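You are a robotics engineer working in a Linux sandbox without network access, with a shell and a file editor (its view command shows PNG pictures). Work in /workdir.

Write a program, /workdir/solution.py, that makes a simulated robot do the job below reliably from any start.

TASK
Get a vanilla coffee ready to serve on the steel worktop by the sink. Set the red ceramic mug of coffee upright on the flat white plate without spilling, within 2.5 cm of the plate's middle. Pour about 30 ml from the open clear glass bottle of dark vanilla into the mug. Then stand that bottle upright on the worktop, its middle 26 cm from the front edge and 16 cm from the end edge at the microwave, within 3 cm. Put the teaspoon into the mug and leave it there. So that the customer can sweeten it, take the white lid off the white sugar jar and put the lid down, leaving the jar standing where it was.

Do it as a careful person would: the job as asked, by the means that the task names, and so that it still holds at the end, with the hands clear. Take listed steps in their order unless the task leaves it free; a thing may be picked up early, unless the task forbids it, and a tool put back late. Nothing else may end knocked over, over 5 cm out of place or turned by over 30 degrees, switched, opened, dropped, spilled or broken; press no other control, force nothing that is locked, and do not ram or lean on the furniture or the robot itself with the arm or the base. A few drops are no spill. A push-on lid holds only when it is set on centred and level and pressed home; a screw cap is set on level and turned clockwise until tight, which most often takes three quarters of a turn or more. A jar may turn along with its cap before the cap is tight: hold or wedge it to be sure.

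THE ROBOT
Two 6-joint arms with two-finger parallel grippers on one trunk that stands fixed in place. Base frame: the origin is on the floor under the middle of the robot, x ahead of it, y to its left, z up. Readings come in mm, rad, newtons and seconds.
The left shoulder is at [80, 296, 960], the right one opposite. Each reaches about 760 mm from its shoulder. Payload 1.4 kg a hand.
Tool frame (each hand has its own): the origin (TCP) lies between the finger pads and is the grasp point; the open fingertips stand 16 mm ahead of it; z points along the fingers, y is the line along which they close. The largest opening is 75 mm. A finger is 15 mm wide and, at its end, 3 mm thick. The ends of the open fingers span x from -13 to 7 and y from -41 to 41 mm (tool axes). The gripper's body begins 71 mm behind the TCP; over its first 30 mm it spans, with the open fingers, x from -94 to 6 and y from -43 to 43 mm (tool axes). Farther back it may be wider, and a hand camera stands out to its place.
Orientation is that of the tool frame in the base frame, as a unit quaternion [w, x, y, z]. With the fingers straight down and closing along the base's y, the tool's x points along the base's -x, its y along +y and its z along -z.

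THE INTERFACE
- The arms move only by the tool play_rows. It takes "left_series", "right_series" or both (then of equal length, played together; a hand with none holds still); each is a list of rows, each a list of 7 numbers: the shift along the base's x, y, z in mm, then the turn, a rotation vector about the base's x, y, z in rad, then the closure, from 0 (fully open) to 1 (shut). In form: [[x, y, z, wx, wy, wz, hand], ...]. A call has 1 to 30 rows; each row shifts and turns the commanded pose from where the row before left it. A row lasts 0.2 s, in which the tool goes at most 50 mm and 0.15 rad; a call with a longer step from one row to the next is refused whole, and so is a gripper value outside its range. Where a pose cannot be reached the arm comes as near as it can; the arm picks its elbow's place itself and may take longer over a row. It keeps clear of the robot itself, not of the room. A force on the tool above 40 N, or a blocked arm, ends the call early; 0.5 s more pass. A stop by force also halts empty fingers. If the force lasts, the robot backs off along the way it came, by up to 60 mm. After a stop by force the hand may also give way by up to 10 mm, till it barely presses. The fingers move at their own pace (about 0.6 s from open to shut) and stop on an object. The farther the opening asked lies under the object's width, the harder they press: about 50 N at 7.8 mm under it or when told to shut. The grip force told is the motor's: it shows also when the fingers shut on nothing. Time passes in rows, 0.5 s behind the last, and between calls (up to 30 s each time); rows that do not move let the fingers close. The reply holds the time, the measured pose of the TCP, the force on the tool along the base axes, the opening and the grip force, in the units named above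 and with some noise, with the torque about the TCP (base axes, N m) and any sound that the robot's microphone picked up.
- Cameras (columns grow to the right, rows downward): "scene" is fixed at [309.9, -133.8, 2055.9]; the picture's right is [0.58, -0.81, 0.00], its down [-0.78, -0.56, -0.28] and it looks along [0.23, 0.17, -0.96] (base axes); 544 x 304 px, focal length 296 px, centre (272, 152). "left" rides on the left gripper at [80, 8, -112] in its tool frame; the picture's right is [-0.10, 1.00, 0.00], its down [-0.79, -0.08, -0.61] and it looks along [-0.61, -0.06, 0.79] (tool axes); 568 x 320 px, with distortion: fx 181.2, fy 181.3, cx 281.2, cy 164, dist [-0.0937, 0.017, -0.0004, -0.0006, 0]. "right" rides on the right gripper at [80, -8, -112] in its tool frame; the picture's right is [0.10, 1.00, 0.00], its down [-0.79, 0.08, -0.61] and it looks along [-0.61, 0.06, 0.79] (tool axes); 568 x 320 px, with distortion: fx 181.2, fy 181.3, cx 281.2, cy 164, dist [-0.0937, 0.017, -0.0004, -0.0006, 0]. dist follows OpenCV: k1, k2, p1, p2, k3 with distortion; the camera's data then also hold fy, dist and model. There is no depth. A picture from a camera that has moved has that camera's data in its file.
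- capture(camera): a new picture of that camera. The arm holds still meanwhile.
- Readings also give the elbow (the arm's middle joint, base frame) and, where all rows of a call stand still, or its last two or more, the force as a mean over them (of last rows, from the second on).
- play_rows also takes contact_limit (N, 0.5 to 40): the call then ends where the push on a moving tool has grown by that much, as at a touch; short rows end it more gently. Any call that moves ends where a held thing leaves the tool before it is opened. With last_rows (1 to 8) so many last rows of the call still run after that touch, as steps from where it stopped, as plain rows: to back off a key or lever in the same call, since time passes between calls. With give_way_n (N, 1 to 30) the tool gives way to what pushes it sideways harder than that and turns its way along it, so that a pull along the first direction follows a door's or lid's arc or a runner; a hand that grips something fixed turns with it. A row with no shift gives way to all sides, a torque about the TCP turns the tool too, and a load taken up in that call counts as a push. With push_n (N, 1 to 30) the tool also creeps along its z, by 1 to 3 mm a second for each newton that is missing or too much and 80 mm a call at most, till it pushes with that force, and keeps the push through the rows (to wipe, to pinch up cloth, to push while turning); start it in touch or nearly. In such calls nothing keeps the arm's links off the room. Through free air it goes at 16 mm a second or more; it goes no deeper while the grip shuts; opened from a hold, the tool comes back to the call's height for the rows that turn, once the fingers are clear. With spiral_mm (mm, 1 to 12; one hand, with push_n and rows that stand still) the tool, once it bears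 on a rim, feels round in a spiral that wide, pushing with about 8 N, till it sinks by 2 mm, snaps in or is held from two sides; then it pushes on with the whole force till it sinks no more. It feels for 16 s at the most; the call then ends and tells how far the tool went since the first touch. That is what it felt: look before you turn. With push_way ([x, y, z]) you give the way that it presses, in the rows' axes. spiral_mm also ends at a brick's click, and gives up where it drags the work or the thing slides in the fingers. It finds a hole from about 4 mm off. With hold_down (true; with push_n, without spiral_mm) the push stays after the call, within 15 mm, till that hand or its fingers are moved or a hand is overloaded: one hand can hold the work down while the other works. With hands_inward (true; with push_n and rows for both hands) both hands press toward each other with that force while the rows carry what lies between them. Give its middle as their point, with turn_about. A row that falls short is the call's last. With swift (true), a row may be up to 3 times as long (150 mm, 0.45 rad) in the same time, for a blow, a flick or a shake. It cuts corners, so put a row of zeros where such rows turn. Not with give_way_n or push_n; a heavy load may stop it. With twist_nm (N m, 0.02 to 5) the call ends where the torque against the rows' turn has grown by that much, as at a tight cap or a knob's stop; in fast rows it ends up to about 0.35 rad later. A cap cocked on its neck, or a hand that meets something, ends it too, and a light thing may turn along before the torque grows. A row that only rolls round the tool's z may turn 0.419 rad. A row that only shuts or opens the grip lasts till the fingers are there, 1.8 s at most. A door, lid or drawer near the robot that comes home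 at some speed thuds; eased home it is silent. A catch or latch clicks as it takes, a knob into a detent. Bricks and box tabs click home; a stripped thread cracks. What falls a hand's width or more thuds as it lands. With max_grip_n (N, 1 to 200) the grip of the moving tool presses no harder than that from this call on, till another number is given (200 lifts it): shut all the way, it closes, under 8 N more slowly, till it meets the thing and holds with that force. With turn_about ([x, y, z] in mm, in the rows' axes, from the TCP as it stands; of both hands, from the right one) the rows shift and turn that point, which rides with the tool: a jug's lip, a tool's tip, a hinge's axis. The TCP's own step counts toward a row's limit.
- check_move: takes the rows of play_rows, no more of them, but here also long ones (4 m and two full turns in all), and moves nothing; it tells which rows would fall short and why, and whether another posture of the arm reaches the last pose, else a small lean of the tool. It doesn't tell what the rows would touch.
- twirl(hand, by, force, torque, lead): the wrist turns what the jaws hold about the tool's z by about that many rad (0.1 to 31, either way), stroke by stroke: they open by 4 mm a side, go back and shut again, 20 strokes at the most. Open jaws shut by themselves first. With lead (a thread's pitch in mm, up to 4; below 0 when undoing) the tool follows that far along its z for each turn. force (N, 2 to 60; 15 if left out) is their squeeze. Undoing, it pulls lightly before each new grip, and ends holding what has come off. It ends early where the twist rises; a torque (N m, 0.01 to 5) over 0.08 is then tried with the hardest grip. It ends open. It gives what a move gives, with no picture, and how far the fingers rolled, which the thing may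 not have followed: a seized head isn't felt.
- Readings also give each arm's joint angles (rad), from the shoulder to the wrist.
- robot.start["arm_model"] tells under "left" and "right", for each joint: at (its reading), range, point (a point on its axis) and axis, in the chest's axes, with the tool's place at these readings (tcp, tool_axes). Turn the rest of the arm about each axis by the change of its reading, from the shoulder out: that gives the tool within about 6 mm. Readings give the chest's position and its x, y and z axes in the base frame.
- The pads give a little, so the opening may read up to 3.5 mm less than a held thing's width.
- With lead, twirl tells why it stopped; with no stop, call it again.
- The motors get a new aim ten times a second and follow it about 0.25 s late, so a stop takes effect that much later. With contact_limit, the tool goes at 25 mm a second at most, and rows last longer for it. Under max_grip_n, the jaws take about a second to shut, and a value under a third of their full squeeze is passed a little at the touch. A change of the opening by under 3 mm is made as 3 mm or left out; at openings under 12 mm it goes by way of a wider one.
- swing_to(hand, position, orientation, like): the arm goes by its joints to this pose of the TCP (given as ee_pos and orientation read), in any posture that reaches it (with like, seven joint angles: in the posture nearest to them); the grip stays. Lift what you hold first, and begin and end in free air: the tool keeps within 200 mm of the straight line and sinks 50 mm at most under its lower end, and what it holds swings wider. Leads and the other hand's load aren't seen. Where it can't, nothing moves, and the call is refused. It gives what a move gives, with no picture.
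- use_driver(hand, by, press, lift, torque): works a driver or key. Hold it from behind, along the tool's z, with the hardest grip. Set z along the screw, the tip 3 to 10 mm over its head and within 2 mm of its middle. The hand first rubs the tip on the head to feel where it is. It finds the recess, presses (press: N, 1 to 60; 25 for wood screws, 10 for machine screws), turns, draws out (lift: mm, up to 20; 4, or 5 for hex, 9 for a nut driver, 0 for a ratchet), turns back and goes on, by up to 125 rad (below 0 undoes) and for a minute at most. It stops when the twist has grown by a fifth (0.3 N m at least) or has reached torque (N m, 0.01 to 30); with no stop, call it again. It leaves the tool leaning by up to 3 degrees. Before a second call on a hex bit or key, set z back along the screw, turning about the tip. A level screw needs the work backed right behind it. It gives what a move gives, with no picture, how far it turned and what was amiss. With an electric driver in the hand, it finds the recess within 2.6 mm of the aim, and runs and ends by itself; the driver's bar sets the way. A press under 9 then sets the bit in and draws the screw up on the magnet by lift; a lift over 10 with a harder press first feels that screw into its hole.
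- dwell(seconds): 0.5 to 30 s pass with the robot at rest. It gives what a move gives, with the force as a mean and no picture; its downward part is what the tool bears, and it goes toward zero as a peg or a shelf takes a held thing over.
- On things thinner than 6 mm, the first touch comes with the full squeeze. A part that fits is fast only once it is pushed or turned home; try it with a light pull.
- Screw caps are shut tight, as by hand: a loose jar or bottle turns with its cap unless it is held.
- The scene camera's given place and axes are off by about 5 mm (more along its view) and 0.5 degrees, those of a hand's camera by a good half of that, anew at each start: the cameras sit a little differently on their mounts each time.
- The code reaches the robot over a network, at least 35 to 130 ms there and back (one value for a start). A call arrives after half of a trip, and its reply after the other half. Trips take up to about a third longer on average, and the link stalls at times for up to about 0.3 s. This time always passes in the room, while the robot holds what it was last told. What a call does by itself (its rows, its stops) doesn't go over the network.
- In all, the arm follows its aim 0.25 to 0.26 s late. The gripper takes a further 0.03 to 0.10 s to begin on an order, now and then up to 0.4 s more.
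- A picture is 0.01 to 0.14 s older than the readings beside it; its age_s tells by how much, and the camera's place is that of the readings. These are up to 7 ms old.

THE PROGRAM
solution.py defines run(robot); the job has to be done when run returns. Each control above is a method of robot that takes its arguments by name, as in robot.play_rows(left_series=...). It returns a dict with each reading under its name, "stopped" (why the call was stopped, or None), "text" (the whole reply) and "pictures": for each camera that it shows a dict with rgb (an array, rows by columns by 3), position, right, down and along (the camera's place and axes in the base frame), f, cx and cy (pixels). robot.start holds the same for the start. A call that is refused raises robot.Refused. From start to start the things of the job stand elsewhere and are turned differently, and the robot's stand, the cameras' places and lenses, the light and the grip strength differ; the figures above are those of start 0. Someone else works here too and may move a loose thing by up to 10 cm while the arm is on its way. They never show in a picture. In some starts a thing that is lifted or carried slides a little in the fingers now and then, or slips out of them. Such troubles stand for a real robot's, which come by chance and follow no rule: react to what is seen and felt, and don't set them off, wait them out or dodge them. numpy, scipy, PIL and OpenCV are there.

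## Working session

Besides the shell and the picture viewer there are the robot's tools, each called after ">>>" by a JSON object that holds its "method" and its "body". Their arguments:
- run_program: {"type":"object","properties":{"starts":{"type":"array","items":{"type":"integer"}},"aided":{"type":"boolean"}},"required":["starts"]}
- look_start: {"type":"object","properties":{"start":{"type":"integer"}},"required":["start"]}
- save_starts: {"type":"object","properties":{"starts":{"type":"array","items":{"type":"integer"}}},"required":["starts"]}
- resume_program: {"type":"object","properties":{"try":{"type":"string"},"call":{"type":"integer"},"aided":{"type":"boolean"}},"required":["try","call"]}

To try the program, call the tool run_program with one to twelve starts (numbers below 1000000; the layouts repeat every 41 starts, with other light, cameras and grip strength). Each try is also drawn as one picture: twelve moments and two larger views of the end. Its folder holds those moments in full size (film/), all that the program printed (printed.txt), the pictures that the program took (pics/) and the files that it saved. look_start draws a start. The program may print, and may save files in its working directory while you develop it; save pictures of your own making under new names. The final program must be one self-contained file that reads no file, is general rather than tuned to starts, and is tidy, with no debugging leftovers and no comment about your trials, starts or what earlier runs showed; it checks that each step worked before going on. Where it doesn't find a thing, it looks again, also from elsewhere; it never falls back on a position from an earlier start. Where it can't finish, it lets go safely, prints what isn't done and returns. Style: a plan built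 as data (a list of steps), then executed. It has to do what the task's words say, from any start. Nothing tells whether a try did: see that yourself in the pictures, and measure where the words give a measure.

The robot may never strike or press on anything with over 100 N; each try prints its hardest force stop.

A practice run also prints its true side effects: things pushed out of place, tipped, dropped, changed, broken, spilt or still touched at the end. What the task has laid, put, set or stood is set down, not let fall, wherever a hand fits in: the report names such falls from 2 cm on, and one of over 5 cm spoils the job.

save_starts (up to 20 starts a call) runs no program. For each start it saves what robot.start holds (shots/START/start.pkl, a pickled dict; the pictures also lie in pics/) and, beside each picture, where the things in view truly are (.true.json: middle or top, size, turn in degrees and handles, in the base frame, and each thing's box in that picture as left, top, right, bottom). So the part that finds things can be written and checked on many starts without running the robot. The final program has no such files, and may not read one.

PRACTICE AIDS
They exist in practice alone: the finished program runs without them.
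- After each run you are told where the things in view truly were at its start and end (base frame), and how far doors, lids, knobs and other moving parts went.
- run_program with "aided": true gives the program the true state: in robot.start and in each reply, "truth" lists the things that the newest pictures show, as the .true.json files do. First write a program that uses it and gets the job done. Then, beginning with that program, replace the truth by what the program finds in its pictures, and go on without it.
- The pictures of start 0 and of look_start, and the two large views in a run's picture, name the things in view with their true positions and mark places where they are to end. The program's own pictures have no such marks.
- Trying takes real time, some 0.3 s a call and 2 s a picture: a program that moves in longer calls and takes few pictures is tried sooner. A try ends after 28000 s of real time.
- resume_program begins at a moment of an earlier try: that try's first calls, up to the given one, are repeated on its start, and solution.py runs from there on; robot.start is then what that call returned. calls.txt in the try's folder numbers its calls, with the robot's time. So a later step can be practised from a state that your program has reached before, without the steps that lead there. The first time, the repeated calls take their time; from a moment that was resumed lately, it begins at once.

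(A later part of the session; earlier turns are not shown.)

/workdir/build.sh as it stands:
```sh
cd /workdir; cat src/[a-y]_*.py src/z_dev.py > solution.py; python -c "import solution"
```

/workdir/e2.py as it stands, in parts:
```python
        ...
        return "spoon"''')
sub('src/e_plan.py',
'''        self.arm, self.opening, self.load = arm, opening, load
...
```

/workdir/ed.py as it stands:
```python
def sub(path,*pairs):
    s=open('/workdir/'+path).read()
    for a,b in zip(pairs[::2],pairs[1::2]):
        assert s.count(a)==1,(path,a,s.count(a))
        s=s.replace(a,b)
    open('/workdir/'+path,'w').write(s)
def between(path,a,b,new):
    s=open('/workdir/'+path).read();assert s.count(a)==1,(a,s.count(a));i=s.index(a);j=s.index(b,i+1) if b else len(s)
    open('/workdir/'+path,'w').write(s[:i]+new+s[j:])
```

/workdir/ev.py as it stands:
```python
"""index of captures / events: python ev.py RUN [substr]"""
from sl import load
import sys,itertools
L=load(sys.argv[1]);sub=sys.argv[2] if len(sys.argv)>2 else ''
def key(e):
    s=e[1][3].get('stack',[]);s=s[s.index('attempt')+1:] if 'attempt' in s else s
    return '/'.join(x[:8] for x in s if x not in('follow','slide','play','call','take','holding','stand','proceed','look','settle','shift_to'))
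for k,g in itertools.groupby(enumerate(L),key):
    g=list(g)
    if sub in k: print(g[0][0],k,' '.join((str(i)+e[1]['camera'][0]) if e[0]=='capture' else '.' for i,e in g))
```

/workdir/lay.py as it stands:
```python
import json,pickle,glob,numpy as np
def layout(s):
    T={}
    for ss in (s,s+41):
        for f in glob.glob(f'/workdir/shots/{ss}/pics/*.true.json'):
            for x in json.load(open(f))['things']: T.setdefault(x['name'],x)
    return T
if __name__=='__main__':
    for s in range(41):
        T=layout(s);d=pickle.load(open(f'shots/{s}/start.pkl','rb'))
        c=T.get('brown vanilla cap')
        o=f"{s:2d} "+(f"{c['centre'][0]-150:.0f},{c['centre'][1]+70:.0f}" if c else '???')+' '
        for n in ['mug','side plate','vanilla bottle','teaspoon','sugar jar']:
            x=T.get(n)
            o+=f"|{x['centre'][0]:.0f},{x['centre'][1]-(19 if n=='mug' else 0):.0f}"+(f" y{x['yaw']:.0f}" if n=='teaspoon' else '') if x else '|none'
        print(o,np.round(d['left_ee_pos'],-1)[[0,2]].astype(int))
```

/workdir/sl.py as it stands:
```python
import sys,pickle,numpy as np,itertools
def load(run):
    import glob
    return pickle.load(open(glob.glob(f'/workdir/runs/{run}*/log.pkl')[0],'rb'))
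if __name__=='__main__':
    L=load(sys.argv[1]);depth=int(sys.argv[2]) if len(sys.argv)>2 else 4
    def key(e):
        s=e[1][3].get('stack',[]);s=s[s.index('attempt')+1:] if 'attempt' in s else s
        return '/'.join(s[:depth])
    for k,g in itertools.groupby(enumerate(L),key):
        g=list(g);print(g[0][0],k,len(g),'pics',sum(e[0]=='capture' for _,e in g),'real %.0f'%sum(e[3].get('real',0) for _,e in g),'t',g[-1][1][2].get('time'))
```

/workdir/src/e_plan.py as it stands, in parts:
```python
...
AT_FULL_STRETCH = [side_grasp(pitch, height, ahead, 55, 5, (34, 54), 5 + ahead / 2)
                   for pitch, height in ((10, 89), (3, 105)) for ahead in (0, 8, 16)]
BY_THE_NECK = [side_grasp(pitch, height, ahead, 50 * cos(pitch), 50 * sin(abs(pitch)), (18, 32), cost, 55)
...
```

```bash
cd /workdir && cat t20.py; python t20.py 27 1; for s in 0 2 3; do python off.py $s 27; done; python -c "
from lay import layout
T=layout(27)
for k,v in T.items(): print(k,v['centre'])"
```

```text
from off import *
lay,seed=int(sys.argv[1]),int(sys.argv[2])
j,s=sim(lay,seed);w=j.world;print(s)
for n,t in w.things.items(): print(n,origin(t.pose)[:2].round(),end='; ')
print(w.corner)
b=w.things['bottle'].pose
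for a in j.arms.values():
  for g in GRASPS['bottle'][8:]:
    sp=Space(w,a,g.opening,skip='bottle');rad=bearing(*(origin(b)-arm_base(a.side))[:2])
    if norm((origin(b)-arm_base(a.side))[:2])>830: continue
    print(a.side[0],round(np.degrees(np.arcsin(-g.tool[2,2]))),origin(g.tool).round(),[ [why(sp,(shift(*origin(b))@turn(2,rad+d)@p)[None]) for p in g.way()[[0,3,4]]] for d in (0,10,-10)])
27 mugR35:23 FAIL pour 30 ml o: no hand can take the bottle | 18 128 36s
plate [ 606. -195.]; jar [435. -98.]; bottle [797.  51.]; spoon [ 350. -243.]; cap [450. 180.]; soap [ 850. -350.]; bowl [ 800. -130.]; mug [ 609. -202.]; [300. 250.]
l 10 [ 0.  0. 89.] [['far27', 'stand:64', 'far18'], ['far30', 'stand:62', 'far22'], ['far30', 'stand:62', 'far22']]
l 10 [-8.  0. 89.] [['far20', 'stand:67', 'far11'], ['far23', 'stand:65', 'far14'], ['far23', 'stand:66', 'far14']]
l 10 [-16.   0.  89.] [['far12', 'stand:71', 'far3'], ['far15', 'stand:69', 'far7'], ['far15', 'stand:69', 'far7']]
l 3 [  0.   0. 105.] [['far16', 'stand:68', 'far7'], ['far19', 'stand:66', 'far10'], ['far19', 'stand:67', 'far10']]
l 3 [ -8.   0. 105.] [['far8', 'stand:71', 'stand:46'], ['far12', 'stand:69', 'far3'], ['far12', 'stand:70', 'far3']]
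l 3 [-16.   0. 105.] [['far1', 'stand:74', 'stand:55'], ['far4', 'stand:72', 'stand:51'], ['far4', 'stand:72', 'stand:52']]
l 60 [  0.   0. 153.] [['far238', 'far236', 'far248'], ['far239', 'far238', 'far249'], ['far239', 'far238', 'far249']]
l 45 [  0.   0. 150.] [['far172', 'far158', 'far182'], ['far174', 'far160', 'far184'], ['far174', 'far160', 'far184']]
l 30 [  0.   0. 148.] [['far111', 'far88', 'far120'], ['far113', 'far92', 'far123'], ['far113', 'far92', 'far123']]
l 10 [ -3.   0. 146.] [['far40', 'far46', 'far34'], ['far43', 'far50', 'far37'], ['far43', 'far50', 'far37']]
l -6 [ -4.   0. 143.] [['far6', 'far18', 'stand:49'], ['far10', 'far23', 'far1'], ['far10', 'far23', 'far1']]
l -6 [-12.   0. 143.] [['stand:43', 'far11', 'stand:57'], ['far2', 'far16', 'stand:53'], ['far2', 'far16', 'stand:54']]
r 10 [ 0.  0. 89.] [['far65', 'far12', 'far55'], ['far68', 'far17', 'far59'], ['far68', 'far17', 'far59']]
r 10 [-8.  0. 89.] [['far57', 'far5', 'far48'], ['far60', 'far9', 'far51'], ['far60', 'far9', 'far51']]
r 10 [-16.   0.  89.] [['far49', 'p145:-0', 'far40'], ['far53', 'far2', 'far44'], ['far53', 'far2', 'far44']]
r 3 [  0.   0. 105.] [['far54', 'far6', 'far44'], ['far57', 'far10', 'far47'], ['far57', 'far10', 'far47']]
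r 3 [ -8.   0. 105.] [['far46', 'p145:6', 'far36'], ['far49', 'far3', 'far40'], ['far49', 'far3', 'far40']]
r 3 [-16.   0. 105.] [['far38', 'p145:8', 'far28'], ['far42', 'p20:13', 'far32'], ['far42', 'p145:6', 'far32']]
r 60 [  0.   0. 153.] [['far272', 'far269', 'far282'], ['far273', 'far271', 'far283'], ['far273', 'far271', 'far283']]
r 45 [  0.   0. 150.] [['far207', 'far191', 'far217'], ['far209', 'far194', 'far219'], ['far209', 'far194', 'far219']]
r 30 [  0.   0. 148.] [['far146', 'far122', 'far155'], ['far148', 'far126', 'far157'], ['far148', 'far126', 'far157']]
r 10 [ -3.   0. 146.] [['far77', 'far80', 'far70'], ['far80', 'far84', 'far73'], ['far80', 'far84', 'far73']]
r -6 [ -4.   0. 143.] [['far44', 'far52', 'far34'], ['far47', 'far57', 'far38'], ['far47', 'far57', 'far38']]
r -6 [-12.   0. 143.] [['far36', 'far45', 'far27'], ['far40', 'far50', 'far30'], ['far40', 'far50', 'far30']]
27 mugR35:23 botL3:2 botR22:18 spoR70:17 jarL18:15 jarR50:15 | 110 901 43s
27 mugR35:23 botL3:8 botR22:17 spoR70:17 jarL18:14 jarR50:14 | 110 892 40s
27 mugR35:23 FAIL pour 30 ml o: no hand can take the bottle | 18 128 34s
mug [620.0, -439.0, 957.0]
side plate [613.0, -190.0, 920.0]
vanilla bottle [790.0, 46.0, 987.0]Traceback (most recent call last):
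  File "<string>", line 4, in <module>
    for k,v in T.items(): print(k,v['centre'])
                                  ~^^^^^^^^^^
KeyError: 'centre'
```

```bash
cd /workdir && python - <<'EOF'
from ed import *
sub('src/e_plan.py','for ahead in (0, 8, 16)]','for ahead in (0, 8, 15, 21)]')
EOF
bash build.sh; export OMP_NUM_THREADS=1 OPENBLAS_NUM_THREADS=1; (python off.py 1 27; python off.py 4 27) & (python off.py 3 27;python off.py 5 27); wait
```

```text
27 mugR35:23 botL3:0 botR22:16 spoR70:16 jarL18:15 jarR50:15 | 109 889 64s
27 mugR35:23 botL3:-1 botR22:16 spoR70:17 jarL18:15 jarR50:15 | 110 908 65s
27 mugR35:23 botL3:4 botR22:17 spoR70:17 jarL18:15 jarR50:15 | 110 899 31s
27 mugR35:23 botL3:-0 botR22:16 spoR70:17 jarL18:14 jarR50:14 | 110 900 45s
```

>>> {"method": "run_program", "body": {"starts": [5,12,157,66,78,72,49,33]}}

```text
start 5: the program ran to its end; ended at 458 s after 266 calls; force stops 0; side effects: none; picture: runs/020_start5/film.png
truly, at the start (base frame, mm): mug middle [519.0, -273.0, 957.0], turned 90.0 degrees; side plate middle [630.0, -32.0, 920.0], turned -100.0 degrees; vanilla bottle middle [603.0, 126.0, 987.0], turned 13.0 degrees; left back counter worktop top [662.0, 23.0, 910.0], turned -90.0 degrees; teaspoon middle [426.0, -104.0, 917.0], turned -136.0 degrees; sugar jar middle [498.0, 173.0, 978.0], turned -175.0 degrees; brown vanilla cap middle [500.0, 330.0, 918.0], turned 90.0 degrees; white sugar lid middle [498.0, 173.0, 1044.0], turned -175.0 degrees; microwave timer dial middle [530.0, 547.0, 948.0], turned to 0.0 degrees (shut 0.0, open 300.0); microwave power dial middle [530.0, 547.0, 1045.0], turned to 180.0 degrees (shut 0.0, open 180.0); back counter cupboard door middle [401.0, 78.0,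 515.0], turned to 0.0 degrees (shut 0.0, open 94.0)
truly, at the end (base frame, mm): mug middle [633.0, -27.0, 964.0], turned 87.0 degrees; side plate middle [630.0, -32.0, 920.0], turned -100.0 degrees; vanilla bottle middle [607.0, 234.0, 987.0], turned -25.0 degrees; left back counter worktop top [662.0, 23.0, 910.0], turned -90.0 degrees; teaspoon middle [646.0, -44.0, 983.0], turned -153.0 degrees; sugar jar middle [509.0, 172.0, 978.0], turned -171.0 degrees; white sugar lid middle [420.0, 270.0, 925.0], turned -47.0 degrees; brown vanilla cap middle [500.0, 330.0, 918.0], turned 90.0 degrees; microwave power dial middle [530.0, 547.0, 1045.0], turned to 180.0 degrees (shut 0.0, open 180.0)
truly, parts that move: microwave timer dial turns from 0 (shut) to 300 (open) degrees: 0 at the start, 0 to 0 on the way, 0 at the end; microwave power dial turns from 0 (shut) to 180 (open) degrees: 180 at the start, 180 to 180 on the way, 180 at the end; back counter cupboard door turns from 0 (shut) to 94 (open) degrees: 0 at the start, 0 to 0 on the way, 0 at the end; washing-up liquid pump slides from 0 (shut) to 14 (open) mm: -0 at the start, -0 to -0 on the way, -0 at the end
Trouble (take the lid off the sugar jar): the fingers have missed the jar
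All is done.
calls 267 real 1547 cpu 102

start 12: the program ran to its end; ended at 605 s after 342 calls; force stops 0; side effects: plate was pushed out of place; picture: runs/020_start12/film.png
truly, at the start (base frame, mm): mug middle [666.0, -299.0, 957.0], turned 90.0 degrees; side plate middle [580.0, -89.0, 920.0], turned 90.0 degrees; vanilla bottle middle [601.0, 145.0, 987.0], turned -30.0 degrees; left back counter worktop top [662.0, 23.0, 910.0], turned -90.0 degrees; teaspoon middle [441.0, -272.0, 917.0], turned -134.0 degrees; sugar jar middle [505.0, 203.0, 978.0], turned -70.0 degrees; brown vanilla cap middle [500.0, 330.0, 918.0], turned 90.0 degrees; white sugar lid middle [505.0, 203.0, 1044.0], turned -70.0 degrees; microwave timer dial middle [530.0, 547.0, 948.0], turned to 0.0 degrees (shut 0.0, open 300.0); back counter cupboard door middle [401.0, 78.0, 515.0], turned to 0.0 degrees (shut 0.0, open 94.0)
truly, at the end (base frame, mm): mug middle [627.0, -101.0, 964.0], turned 165.0 degrees; side plate middle [637.0, -113.0, 920.0], turned 136.0 degrees; vanilla bottle middle [608.0, 234.0, 987.0], turned 0.0 degrees; left back counter worktop top [662.0, 23.0, 910.0], turned -90.0 degrees; teaspoon middle [659.0, -103.0, 983.0], turned -164.0 degrees; sugar jar middle [507.0, 204.0, 978.0], turned -69.0 degrees; white sugar lid middle [410.0, 308.0, 925.0], turned 59.0 degrees; brown vanilla cap middle [500.0, 330.0, 918.0], turned 90.0 degrees; microwave power dial middle [530.0, 547.0, 1045.0], turned to 180.0 degrees (shut 0.0, open 180.0); microwave timer dial middle [530.0, 547.0, 948.0], turned to 0.0 degrees (shut 0.0, open 300.0)
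truly, parts that move: microwave timer dial turns from 0 (shut) to 300 (open) degrees: 0 at the start, 0 to 0 on the way, 0 at the end; back counter cupboard door turns from 0 (shut) to 94 (open) degrees: 0 at the start, 0 to 0 on the way, 0 at the end; microwave power dial turns from 0 (shut) to 180 (open) degrees: 180 at the start, 180 to 180 on the way, 180 at the end; washing-up liquid pump slides from 0 (shut) to 14 (open) mm: -0 at the start, -0 to -0 on the way, -0 at the end; tap spout turns from 0 (shut) to 60 (open) degrees: 0 at the start, 0 to 0 on the way, 0 at the end
Trouble (pour 30 ml of vanilla into the mug): something has been moved
Trouble (pour 30 ml of vanilla into the mug): something has been moved
Trouble (stand the bottle in its place): the left arm was stopped: stopped in row 8 (left hand): the held thing left the tool; the commanded pose is now the measured one
Trouble (put the teaspoon into the mug): the spoon is not in sight
All is done.
calls 343 real 1918 cpu 177

start 157: the program ran to its end; ended at 421 s after 236 calls; force stops 0; side effects: none; picture: runs/020_start157/film.png
truly, at the start (base frame, mm): mug middle [583.0, -290.0, 957.0], turned 90.0 degrees; side plate middle [445.0, 15.0, 920.0], turned 86.0 degrees; vanilla bottle middle [680.0, 203.0, 987.0], turned -18.0 degrees; left back counter worktop top [612.0, -27.0, 910.0], turned -90.0 degrees; teaspoon middle [414.0, -237.0, 917.0], turned -163.0 degrees; sugar jar middle [467.0, 198.0, 978.0], turned -17.0 degrees; brown vanilla cap middle [450.0, 280.0, 918.0], turned 90.0 degrees; white sugar lid middle [467.0, 198.0, 1044.0], turned -17.0 degrees; microwave power dial middle [480.0, 497.0, 1045.0], turned to 180.0 degrees (shut 0.0, open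 180.0); microwave timer dial middle [480.0, 497.0, 948.0], turned to 0.0 degrees (shut 0.0, open 300.0)
truly, at the end (base frame, mm): mug middle [440.0, 14.0, 964.0], turned 123.0 degrees; side plate middle [445.0, 15.0, 920.0], turned 86.0 degrees; vanilla bottle middle [547.0, 193.0, 987.0], turned -20.0 degrees; left back counter worktop top [612.0, -27.0, 910.0], turned -90.0 degrees; teaspoon middle [467.0, 5.0, 985.0], turned -150.0 degrees; sugar jar middle [468.0, 199.0, 978.0], turned -9.0 degrees; white sugar lid middle [349.0, 288.0, 925.0], turned 129.0 degrees; microwave power dial middle [480.0, 497.0, 1045.0], turned to 180.0 degrees (shut 0.0, open 180.0); brown vanilla cap middle [450.0, 280.0, 918.0], turned 90.0 degrees; microwave timer dial middle [480.0, 497.0, 948.0], turned to 0.0 degrees (shut 0.0, open 300.0)
truly, parts that move: microwave power dial turns from 0 (shut) to 180 (open) degrees: 180 at the start, 180 to 180 on the way, 180 at the end; microwave timer dial turns from 0 (shut) to 300 (open) degrees: 0 at the start, 0 to 0 on the way, 0 at the end; washing-up liquid pump slides from 0 (shut) to 14 (open) mm: -0 at the start, -0 to -0 on the way, -0 at the end; microwave door turns from 0 (shut) to 100 (open) degrees: 0 at the start, 0 to 0 on the way, 0 at the end
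All is done.
calls 237 real 1482 cpu 96

start 66: the program ran to its end; ended at 387 s after 216 calls; force stops 0; side effects: none; picture: runs/020_start66/film.png
truly, at the start (base frame, mm): mug middle [471.0, -434.0, 958.0], turned 90.0 degrees; side plate middle [580.0, -234.0, 920.0], turned 90.0 degrees; vanilla bottle middle [773.0, 10.0, 987.0], turned 103.0 degrees; left back counter worktop top [662.0, -77.0, 910.0], turned -90.0 degrees; teaspoon middle [420.0, -294.0, 917.0], turned -180.0 degrees; sugar jar middle [408.0, -188.0, 978.0], turned -166.0 degrees; brown vanilla cap middle [500.0, 230.0, 918.0], turned 90.0 degrees; microwave timer dial middle [530.0, 446.0, 948.0], turned to 0.0 degrees (shut 0.0, open 300.0)
truly, at the end (base frame, mm): mug middle [578.0, -227.0, 964.0], turned 111.0 degrees; side plate middle [580.0, -234.0, 920.0], turned 90.0 degrees; vanilla bottle middle [612.0, 140.0, 987.0], turned 116.0 degrees; left back counter worktop top [662.0, -77.0, 910.0], turned -90.0 degrees; teaspoon middle [605.0, -234.0, 988.0], turned -137.0 degrees; sugar jar middle [409.0, -185.0, 978.0], turned -164.0 degrees; white sugar lid middle [421.0, -332.0, 925.0], turned 120.0 degrees; microwave power dial middle [530.0, 446.0, 1045.0], turned to 180.0 degrees (shut 0.0, open 180.0); brown vanilla cap middle [500.0, 230.0, 918.0], turned 90.0 degrees; microwave timer dial middle [530.0, 446.0, 948.0], turned to 0.0 degrees (shut 0.0, open 300.0)
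truly, parts that move: microwave timer dial turns from 0 (shut) to 300 (open) degrees: 0 at the start, 0 to 0 on the way, 0 at the end; microwave power dial turns from 0 (shut) to 180 (open) degrees: 180 at the start, 180 to 180 on the way, 180 at the end; washing-up liquid pump slides from 0 (shut) to 14 (open) mm: -0 at the start, -0 to -0 on the way, -0 at the end
All is done.
calls 217 real 1215 cpu 80

start 78: the program ran to its end; ended at 558 s after 244 calls; force stops 1, the hardest at 40 N; side effects: none; picture: runs/020_start78/film.png
truly, at the start (base frame, mm): mug middle [709.0, -411.0, 957.0], turned 90.0 degrees; side plate middle [679.0, -240.0, 920.0], turned 90.0 degrees; vanilla bottle middle [747.0, -34.0, 987.0], turned -76.0 degrees; left back counter worktop top [662.0, -178.0, 910.0], turned -90.0 degrees; teaspoon middle [562.0, -418.0, 917.0], turned -43.0 degrees; sugar jar middle [504.0, -140.0, 978.0], turned -88.0 degrees; microwave timer dial middle [530.0, 346.0, 948.0], turned to 0.0 degrees (shut 0.0, open 300.0); brown vanilla cap middle [500.0, 130.0, 918.0], turned 90.0 degrees; white sugar lid middle [504.0, -140.0, 1044.0], turned -88.0 degrees; microwave door middle [558.0, 576.0, 992.0], turned to 0.0 degrees (shut 0.0, open 100.0); back counter cupboard door middle [401.0, -122.0, 515.0], turned to 0.0 degrees (shut 0.0, open 94.0)
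truly, at the end (base frame, mm): mug middle [679.0, -229.0, 964.0], turned 104.0 degrees; side plate middle [679.0, -240.0, 920.0], turned 90.0 degrees; vanilla bottle middle [605.0, 43.0, 987.0], turned -59.0 degrees; left back counter worktop top [662.0, -178.0, 910.0], turned -90.0 degrees; teaspoon middle [701.0, -247.0, 985.0], turned 180.0 degrees; sugar jar middle [507.0, -145.0, 978.0], turned -97.0 degrees; microwave power dial middle [530.0, 346.0, 1045.0], turned to 180.0 degrees (shut 0.0, open 180.0); white sugar lid middle [410.0, -154.0, 925.0], turned -149.0 degrees; microwave timer dial middle [530.0, 346.0, 948.0], turned to 0.0 degrees (shut 0.0, open 300.0); brown vanilla cap middle [500.0, 130.0, 918.0], turned 90.0 degrees; microwave door middle [558.0, 576.0, 992.0], turned to 0.0 degrees (shut 0.0, open 100.0)
truly, parts that move: microwave timer dial turns from 0 (shut) to 300 (open) degrees: 0 at the start, 0 to 0 on the way, 0 at the end; microwave door turns from 0 (shut) to 100 (open) degrees: 0 at the start, 0 to 0 on the way, 0 at the end; back counter cupboard door turns from 0 (shut) to 94 (open) degrees: 0 at the start, 0 to 0 on the way, 0 at the end; microwave power dial turns from 0 (shut) to 180 (open) degrees: 180 at the start, 180 to 180 on the way, 180 at the end; washing-up liquid pump slides from 0 (shut) to 14 (open) mm: -0 at the start, -0 to -0 on the way, -0 at the end; tap spout turns from 0 (shut) to 60 (open) degrees: 0 at the start, 0 to 0 on the way, 0 at the end
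Trouble (pour 30 ml of vanilla into the mug): there is no way to pour while the other hand watches
Trouble (pour 30 ml of vanilla into the mug): there is no place for the bottle
Trouble (pour 30 ml of vanilla into the mug): there is no place for the bottle
Trouble (pour 30 ml of vanilla into the mug): there is no place for the bottle
Trouble (pour 30 ml of vanilla into the mug): there is no place for the bottle
Trouble (pour 30 ml of vanilla into the mug): there is no place for the bottle
Trouble (put the teaspoon into the mug): the right arm was stopped: stopped in row 1 (right hand): the force on the tool passed its limit at 40 N (the readings are from after the stop); the commanded pose is now the measured one
Trouble (take the lid off the sugar jar): the fingers have missed the jar
Not done: pour 30 ml of vanilla into the mug
calls 245 real 1565 cpu 233

start 72: the program ran to its end; ended at 561 s after 337 calls; force stops 0; side effects: none; picture: runs/020_start72/film.png
truly, at the start (base frame, mm): mug middle [627.0, -67.0, 957.0], turned 90.0 degrees; side plate middle [619.0, 160.0, 920.0], turned 90.0 degrees; vanilla bottle middle [752.0, 462.0, 987.0], turned 177.0 degrees; left back counter worktop top [662.0, 223.0, 910.0], turned -90.0 degrees; teaspoon middle [431.0, 52.0, 917.0], turned 22.0 degrees; sugar jar middle [433.0, 228.0, 978.0], turned -39.0 degrees; white sugar lid middle [433.0, 228.0, 1044.0], turned -39.0 degrees; brown vanilla cap middle [500.0, 530.0, 918.0], turned 90.0 degrees; back counter cupboard door middle [401.0, 278.0, 515.0], turned to 0.0 degrees (shut 0.0, open 94.0); plug middle [896.0, -260.0, 926.0], turned -90.0 degrees; left back counter sink cupboard door middle [401.0, -238.0, 443.0], turned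 to 0.0 degrees (shut 0.0, open 94.0)
truly, at the end (base frame, mm): mug middle [608.0, 167.0, 964.0], turned 130.0 degrees; side plate middle [619.0, 160.0, 920.0], turned 90.0 degrees; vanilla bottle middle [611.0, 434.0, 987.0], turned 176.0 degrees; left back counter worktop top [662.0, 223.0, 910.0], turned -90.0 degrees; teaspoon middle [632.0, 158.0, 983.0], turned -168.0 degrees; sugar jar middle [431.0, 231.0, 978.0], turned -39.0 degrees; white sugar lid middle [406.0, 355.0, 925.0], turned 29.0 degrees; brown vanilla cap middle [500.0, 530.0, 918.0], turned 90.0 degrees
truly, parts that move: back counter cupboard door turns from 0 (shut) to 94 (open) degrees: 0 at the start, 0 to 0 on the way, 0 at the end; left back counter sink cupboard door turns from 0 (shut) to 94 (open) degrees: 0 at the start, 0 to 0 on the way, 0 at the end; tap spout turns from 0 (shut) to 60 (open) degrees: 0 at the start, 0 to 0 on the way, 0 at the end; washing-up liquid pump slides from 0 (shut) to 14 (open) mm: -0 at the start, -0 to -0 on the way, -0 at the end; microwave power dial turns from 0 (shut) to 180 (open) degrees: 180 at the start, 180 to 180 on the way, 180 at the end; microwave timer dial turns from 0 (shut) to 300 (open) degrees: 0 at the start, 0 to 0 on the way, 0 at the end
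Trouble (put the teaspoon into the mug): the fingers have missed the spoon
Trouble (put the teaspoon into the mug): something has been moved
All is done.
calls 338 real 1922 cpu 114

start 49: the program ran to its end; ended at 790 s after 503 calls; force stops 0; side effects: none; picture: runs/020_start49/film.png
truly, at the start (base frame, mm): mug middle [546.0, -114.0, 957.0], turned 90.0 degrees; side plate middle [705.0, 56.0, 920.0], turned -90.0 degrees; vanilla bottle middle [666.0, 362.0, 987.0], turned -24.0 degrees; left back counter worktop top [762.0, 223.0, 910.0], turned -90.0 degrees; teaspoon middle [487.0, 71.0, 917.0], turned -86.0 degrees; sugar jar middle [564.0, 294.0, 978.0], turned 65.0 degrees; white sugar lid middle [564.0, 294.0, 1044.0], turned 65.0 degrees; brown vanilla cap middle [600.0, 530.0, 918.0], turned 90.0 degrees; back counter cupboard door middle [501.0, 278.0, 515.0], turned to 0.0 degrees (shut 0.0, open 94.0)
truly, at the end (base frame, mm): mug middle [715.0, 35.0, 964.0], turned 175.0 degrees; side plate middle [740.0, 35.0, 920.0], turned -90.0 degrees; vanilla bottle middle [701.0, 438.0, 987.0], turned 9.0 degrees; left back counter worktop top [762.0, 223.0, 910.0], turned -90.0 degrees; teaspoon middle [750.0, 49.0, 988.0], turned -128.0 degrees; sugar jar middle [568.0, 295.0, 978.0], turned 71.0 degrees; white sugar lid middle [515.0, -87.0, 925.0], turned -86.0 degrees
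truly, parts that move: back counter cupboard door turns from 0 (shut) to 94 (open) degrees: 0 at the start, 0 to 0 on the way, 0 at the end; microwave power dial turns from 0 (shut) to 180 (open) degrees: 180 at the start, 180 to 180 on the way, 180 at the end; microwave timer dial turns from 0 (shut) to 300 (open) degrees: 0 at the start, 0 to 0 on the way, 0 at the end; washing-up liquid pump slides from 0 (shut) to 14 (open) mm: -0 at the start, -0 to -0 on the way, -0 at the end; tap spout turns from 0 (shut) to 60 (open) degrees: 0 at the start, 0 to 0 on the way, 0 at the end
Trouble (set the mug on the plate): the left arm was stopped: stopped in row 9 (left hand): the held thing left the tool; the commanded pose is now the measured one
Trouble (set the mug on the plate): something has been moved
Trouble (set the mug on the plate): something has been moved
Trouble (pour 30 ml of vanilla into the mug): the left arm was stopped: stopped in row 6 (left hand): the held thing left the tool; the commanded pose is now the measured one
All is done.
calls 504 real 2738 cpu 130

start 33: the program ran to its end; ended at 405 s after 223 calls; force stops 0; side effects: none; picture: runs/020_start33/film.png
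truly, at the start (base frame, mm): mug middle [498.0, -357.0, 957.0], turned 90.0 degrees; side plate middle [530.0, -131.0, 920.0], turned 90.0 degrees; vanilla bottle middle [574.0, 34.0, 987.0], turned -179.0 degrees; left back counter worktop top [612.0, -27.0, 910.0], turned -90.0 degrees; teaspoon middle [321.0, -169.0, 917.0], turned -82.0 degrees; sugar jar middle [472.0, 77.0, 978.0], turned -139.0 degrees; brown vanilla cap middle [450.0, 280.0, 918.0], turned 90.0 degrees; microwave power dial middle [480.0, 497.0, 1045.0], turned to 180.0 degrees (shut 0.0, open 180.0); microwave timer dial middle [480.0, 497.0, 948.0], turned to 0.0 degrees (shut 0.0, open 300.0); white sugar lid middle [472.0, 77.0, 1044.0], turned -139.0 degrees
truly, at the end (base frame, mm): mug middle [525.0, -122.0, 964.0], turned 119.0 degrees; side plate middle [530.0, -131.0, 920.0], turned 90.0 degrees; vanilla bottle middle [569.0, 187.0, 987.0], turned -85.0 degrees; left back counter worktop top [612.0, -27.0, 910.0], turned -90.0 degrees; teaspoon middle [554.0, -131.0, 986.0], turned -163.0 degrees; sugar jar middle [475.0, 80.0, 978.0], turned -135.0 degrees; white sugar lid middle [395.0, 201.0, 925.0], turned -16.0 degrees; microwave power dial middle [480.0, 497.0, 1045.0], turned to 180.0 degrees (shut 0.0, open 180.0); brown vanilla cap middle [450.0, 280.0, 918.0], turned 90.0 degrees; microwave timer dial middle [480.0, 497.0, 948.0], turned to 0.0 degrees (shut 0.0, open 300.0)
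truly, parts that move: microwave power dial turns from 0 (shut) to 180 (open) degrees: 180 at the start, 180 to 180 on the way, 180 at the end; microwave timer dial turns from 0 (shut) to 300 (open) degrees: 0 at the start, 0 to 0 on the way, 0 at the end; washing-up liquid pump slides from 0 (shut) to 14 (open) mm: -0 at the start, -0 to -0 on the way, -0 at the end; tap spout turns from 0 (shut) to 60 (open) degrees: 0 at the start, 0 to 0 on the way, 0 at the end
Trouble (pour 30 ml of vanilla into the mug): the left arm was stopped: stopped in row 7 (left hand): the held thing left the tool; the commanded pose is now the measured one
All is done.
calls 224 real 1357 cpu 108
```

```bash
cd /workdir; python ev.py 020_start12 | head -70
```

```text
0  .
1 survey . . 3s 4l 5r . 7l . 9l . . 12r . 14r .
16 set_mug/pick/close_on/travel . 17r . 19r . 21r
22 set_mug/pick/close_on . .
24 set_mug/pick/close_on/grip .
25 set_mug/pick/lift .
26 set_mug/set_down/lower/carry . 27s 28l . 30s 31l . 33s 34l
35 set_mug/set_down/lower/regauge 35r
36 set_mug/set_down/lower/touch_do . . .
39 set_mug/set_down/let_go/relax .
40 set_mug/set_down/let_go/grip .
41 set_mug/set_down/let_go .
42 review/park/travel .
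43 review 43s 44l 45r
46 pour/pick/close_on/travel . 47r . 49r . 51r
52 pour/pick/close_on . .
54 pour/pick/close_on/grip .
55 pour/pick/lift . . . .
59 pour/carry . . . . 63s 64l 65r . 67s 68l 69r
70 review 70s 71l 72r
73 pour/carry . 74s 75l 76r . . . . 81s 82l
83 pour/travel . 84l 85s 86r
87 review/park/travel .
88 review 88s 89l 90r
91 survey/clear_ha/put_asid/set_down/lower/carry . . . .
95 survey/clear_ha/put_asid/set_down/lower/touch_do . .
97 survey/clear_ha/put_asid/set_down/let_go/relax .
98 survey/clear_ha/put_asid/set_down/let_go/grip .
99 survey/clear_ha/put_asid/set_down/let_go .
100 survey/clear_ha/put_asid/review/park/travel .
101 survey/clear_ha/put_asid/review 101s 102l 103r
104 survey 104s 105l 106r . 108l . 110l . . 113r . 115r .
117 pour/pick/close_on/travel . 118r . 120r . 122r 123s
124 pour/pick/close_on . .
126 pour/pick/close_on/grip .
127 pour/pick/lift . . . .
131 pour/carry . 132s 133l . . . . 138s 139l
140 pour/travel . 141l 142s 143r . 145l 146s 147r . 149l 150s 151r
152 pour/dose 152l . . . . 157l . . 160l . . 163l . . 166l . . 169l . . 172l . 174l
175 review/park/travel .
176 review 176s 177l 178r
179 survey/clear_ha/put_asid/set_down/lower/carry . . . .
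183 survey/clear_ha/put_asid/set_down/lower/touch_do . .
185 survey/clear_ha/put_asid/set_down/let_go/relax .
186 survey/clear_ha/put_asid/set_down/let_go/grip .
187 survey/clear_ha/put_asid/set_down/let_go .
188 survey/clear_ha/put_asid/review/park/travel .
189 survey/clear_ha/put_asid/review 189s 190l 191r
192 survey 192s 193l 194r . 196l . 198l . . 201r . 203r .
205 stand_bo/pick/close_on/travel . 206l . 208l . 210l
211 stand_bo/pick/close_on . .
213 stand_bo/pick/close_on/grip .
214 stand_bo/pick/lift .
215 review/park/let_go/relax .
216 review/park/let_go/grip .
217 review/park/let_go .
218 review/park/travel .
219 review 219s 220l 221r
222 stand_bo/pick/close_on/travel . 223l . 225l . 227l
228 stand_bo/pick/close_on . .
230 stand_bo/pick/close_on/grip .
231 stand_bo/pick/lift .
232 stand_bo/set_down/lower/carry . .
234 stand_bo/set_down/lower/touch_do . .
236 stand_bo/set_down/let_go/relax .
237 stand_bo/set_down/let_go/grip .
238 stand_bo/set_down/let_go .
239 review/park/travel .
240 review 240s 241l 242r
243 dip_spoo/pick/close_on/travel . 244r . 246r . 248r 249s 250l
```

View /workdir/runs/020_start12/film.png

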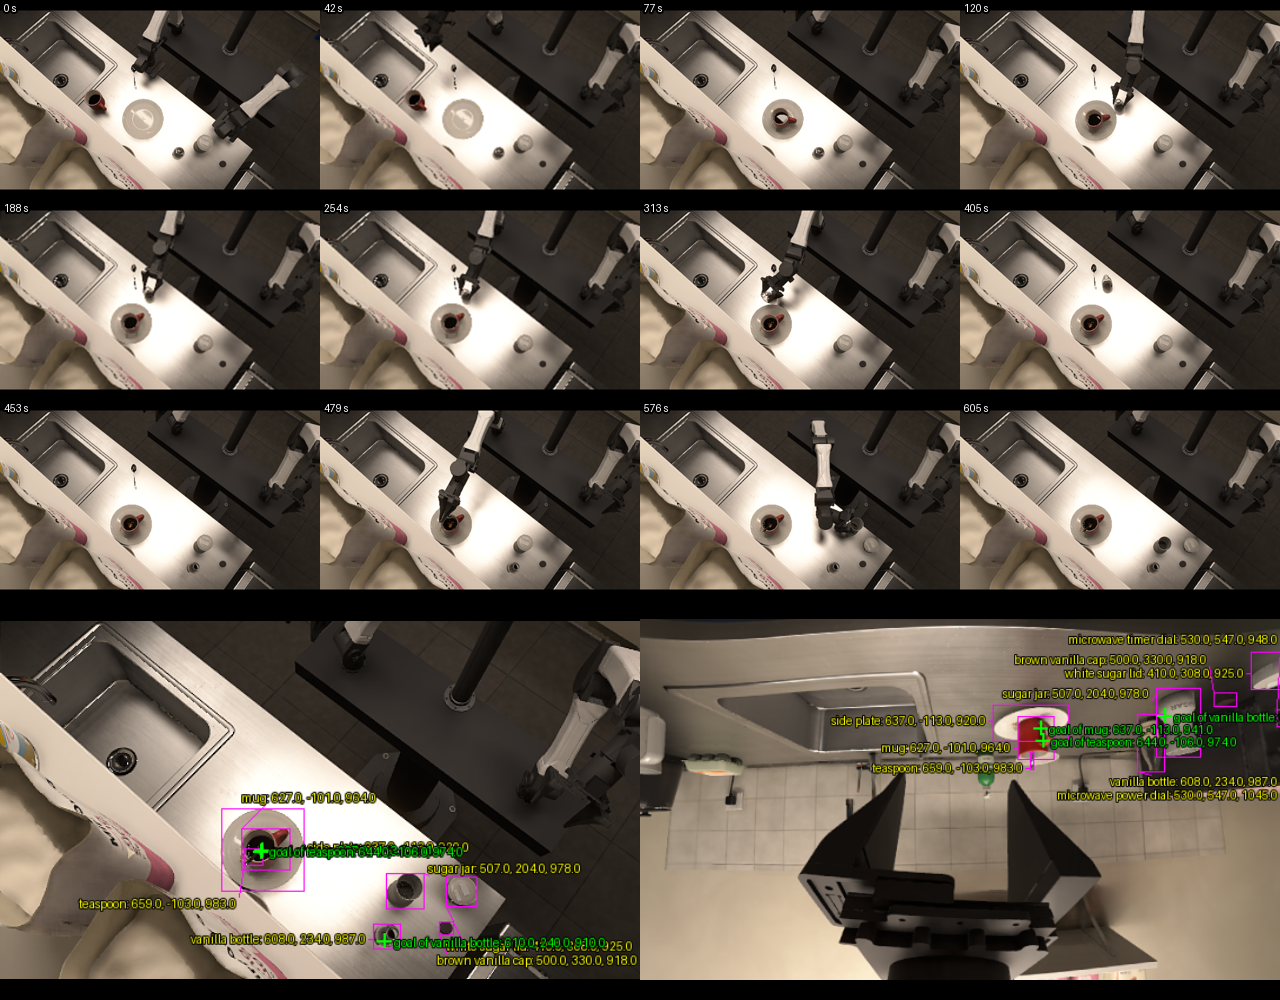

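```bash
cd /workdir && cat tr.py | head -20; python tr.py 020_start12 52 75; python pv.py 020_start12 3 1 43 63 67 64 65 69
```

```text
"""trace of calls: python tr.py RUN a b"""
from dv import *
from sl import load
def trace(L,a,b):
    for i,(n,kw,o,t) in list(enumerate(L))[a:b]:
        s=t.get('stack',[]);s=s[s.index('attempt')+2:-1] if 'attempt' in s else s
        s='/'.join(x[:7] for x in s if x not in('follow','glide','slide','stand','holding','call','play'))
        if n=='capture': print(i,s,kw['camera']);continue
        if 'side' not in t: continue
        sd=t['side'];A=Arm.__new__(Arm);A.side=sd;A.readings=o;A.offsets=t['offsets']
        T=tool_pose(sd,t['target']);P=A.pose;C=tool_pose(sd,t['aim']+A.misreading(t['aim']))
        print(i,s,sd[0],len(kw[sd+'_series']),'P',origin(P).round(),'miss',(origin(P)-origin(T)).round(),rotation_between(T,P).round(),'cmd-P',(origin(C)-origin(P)).round(),'op %.1f'%A.opening,'F',np.round(o[sd+'_contact_force']),'pull',t['pull'],'STOP' if o['stopped'] else '')
if __name__=='__main__': trace(load(sys.argv[1]),int(sys.argv[2]),int(sys.argv[3]))
52 pick/close_o/shift_t r 7 P [573. 126. 978.] miss [1. 1. 0.] [ 0. -0.  0.] cmd-P [-0.  2. -6.] op 74.8 F [-7. -7. -2.] pull 0.0 
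53 pick/close_o/shift_t r 9 P [594. 150. 971.] miss [-1.  1. -0.] [-0. -0.  0.] cmd-P [ 0.  1. -6.] op 74.8 F [-10.  -9.  -1.] pull 0.0 
54 pick/close_o/grip r 2 P [595. 150. 973.] miss [-0.  1.  2.] [-0. -0.  0.] cmd-P [-1.  1. -8.] op 47.3 F [-5. -4.  0.] pull 0.0 
55 pick/lift/shift_t r 8 P [ 599.  152. 1012.] miss [ 4.  2. 17.] [ 2. -2. -0.] cmd-P [0. 3. 4.] op 44.0 F [-7. -6. -4.] pull 2.1 
56 pick/lift/settle r 3 P [ 599.  153. 1011.] miss [ 4.  3. 16.] [ 2. -2. -0.] cmd-P [ -5.  -0. -17.] op 44.0 F [-10. -10.  -3.] pull 2.1 
57 pick/lift/settle r 3 P [ 600.  151. 1011.] miss [ 5.  2. 16.] [ 2. -2. -0.] cmd-P [ -8.  -4. -31.] op 44.0 F [-4. -4. -0.] pull 2.1 
58 pick/lift/settle r 3 P [ 598.  153. 1010.] miss [ 3.  3. 15.] [ 2. -2.  0.] cmd-P [-10.  -2. -38.] op 44.0 F [-2. -1.  4.] pull 2.1 
59 carry/proceed r 22 P [ 488.   34. 1017.] miss [ 2.  9. 15.] [ 2. -2.  1.] cmd-P [ -6. -14. -24.] op 44.0 F [ 0.  1. -0.] pull 2.1 
60 carry/proceed/settle r 3 P [ 489.   33. 1016.] miss [ 3.  8. 14.] [ 2. -2.  1.] cmd-P [ -6. -18. -37.] op 44.0 F [2. 3. 4.] pull 2.1 
61 carry/proceed/settle r 3 P [ 489.   33. 1015.] miss [ 3.  8. 14.] [ 3. -2.  1.] cmd-P [ -5. -23. -46.] op 44.0 F [-1.  1.  5.] pull 2.1 
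62 carry/proceed/settle r 3 P [ 491.   31. 1015.] miss [ 5.  6. 13.] [ 2. -3.  0.] cmd-P [ -4. -24. -47.] op 44.0 F [-2.  2.  4.] pull 2.1 
63 carry/proceed/look scene
64 carry/proceed/look left
65 carry/proceed/look right
66 carry/proceed r 12 P [ 489.  -59. 1017.] miss [ 0.  6. -0.] [ 1. -0.  1.] cmd-P [ -4. -25. -20.] op 44.0 F [2. 4. 2.] pull 2.1 
67 carry/proceed/look scene
68 carry/proceed/look left
69 carry/proceed/look right
70 look scene
71 look left
72 look right
73 carry/proceed r 4 P [ 497.  -84. 1017.] miss [ 1.  0. -2.] [ 0. -0. -0.] cmd-P [ -2. -19. -10.] op 44.0 F [-3.  1. -2.] pull 2.1 
74 carry/proceed/look scene
```

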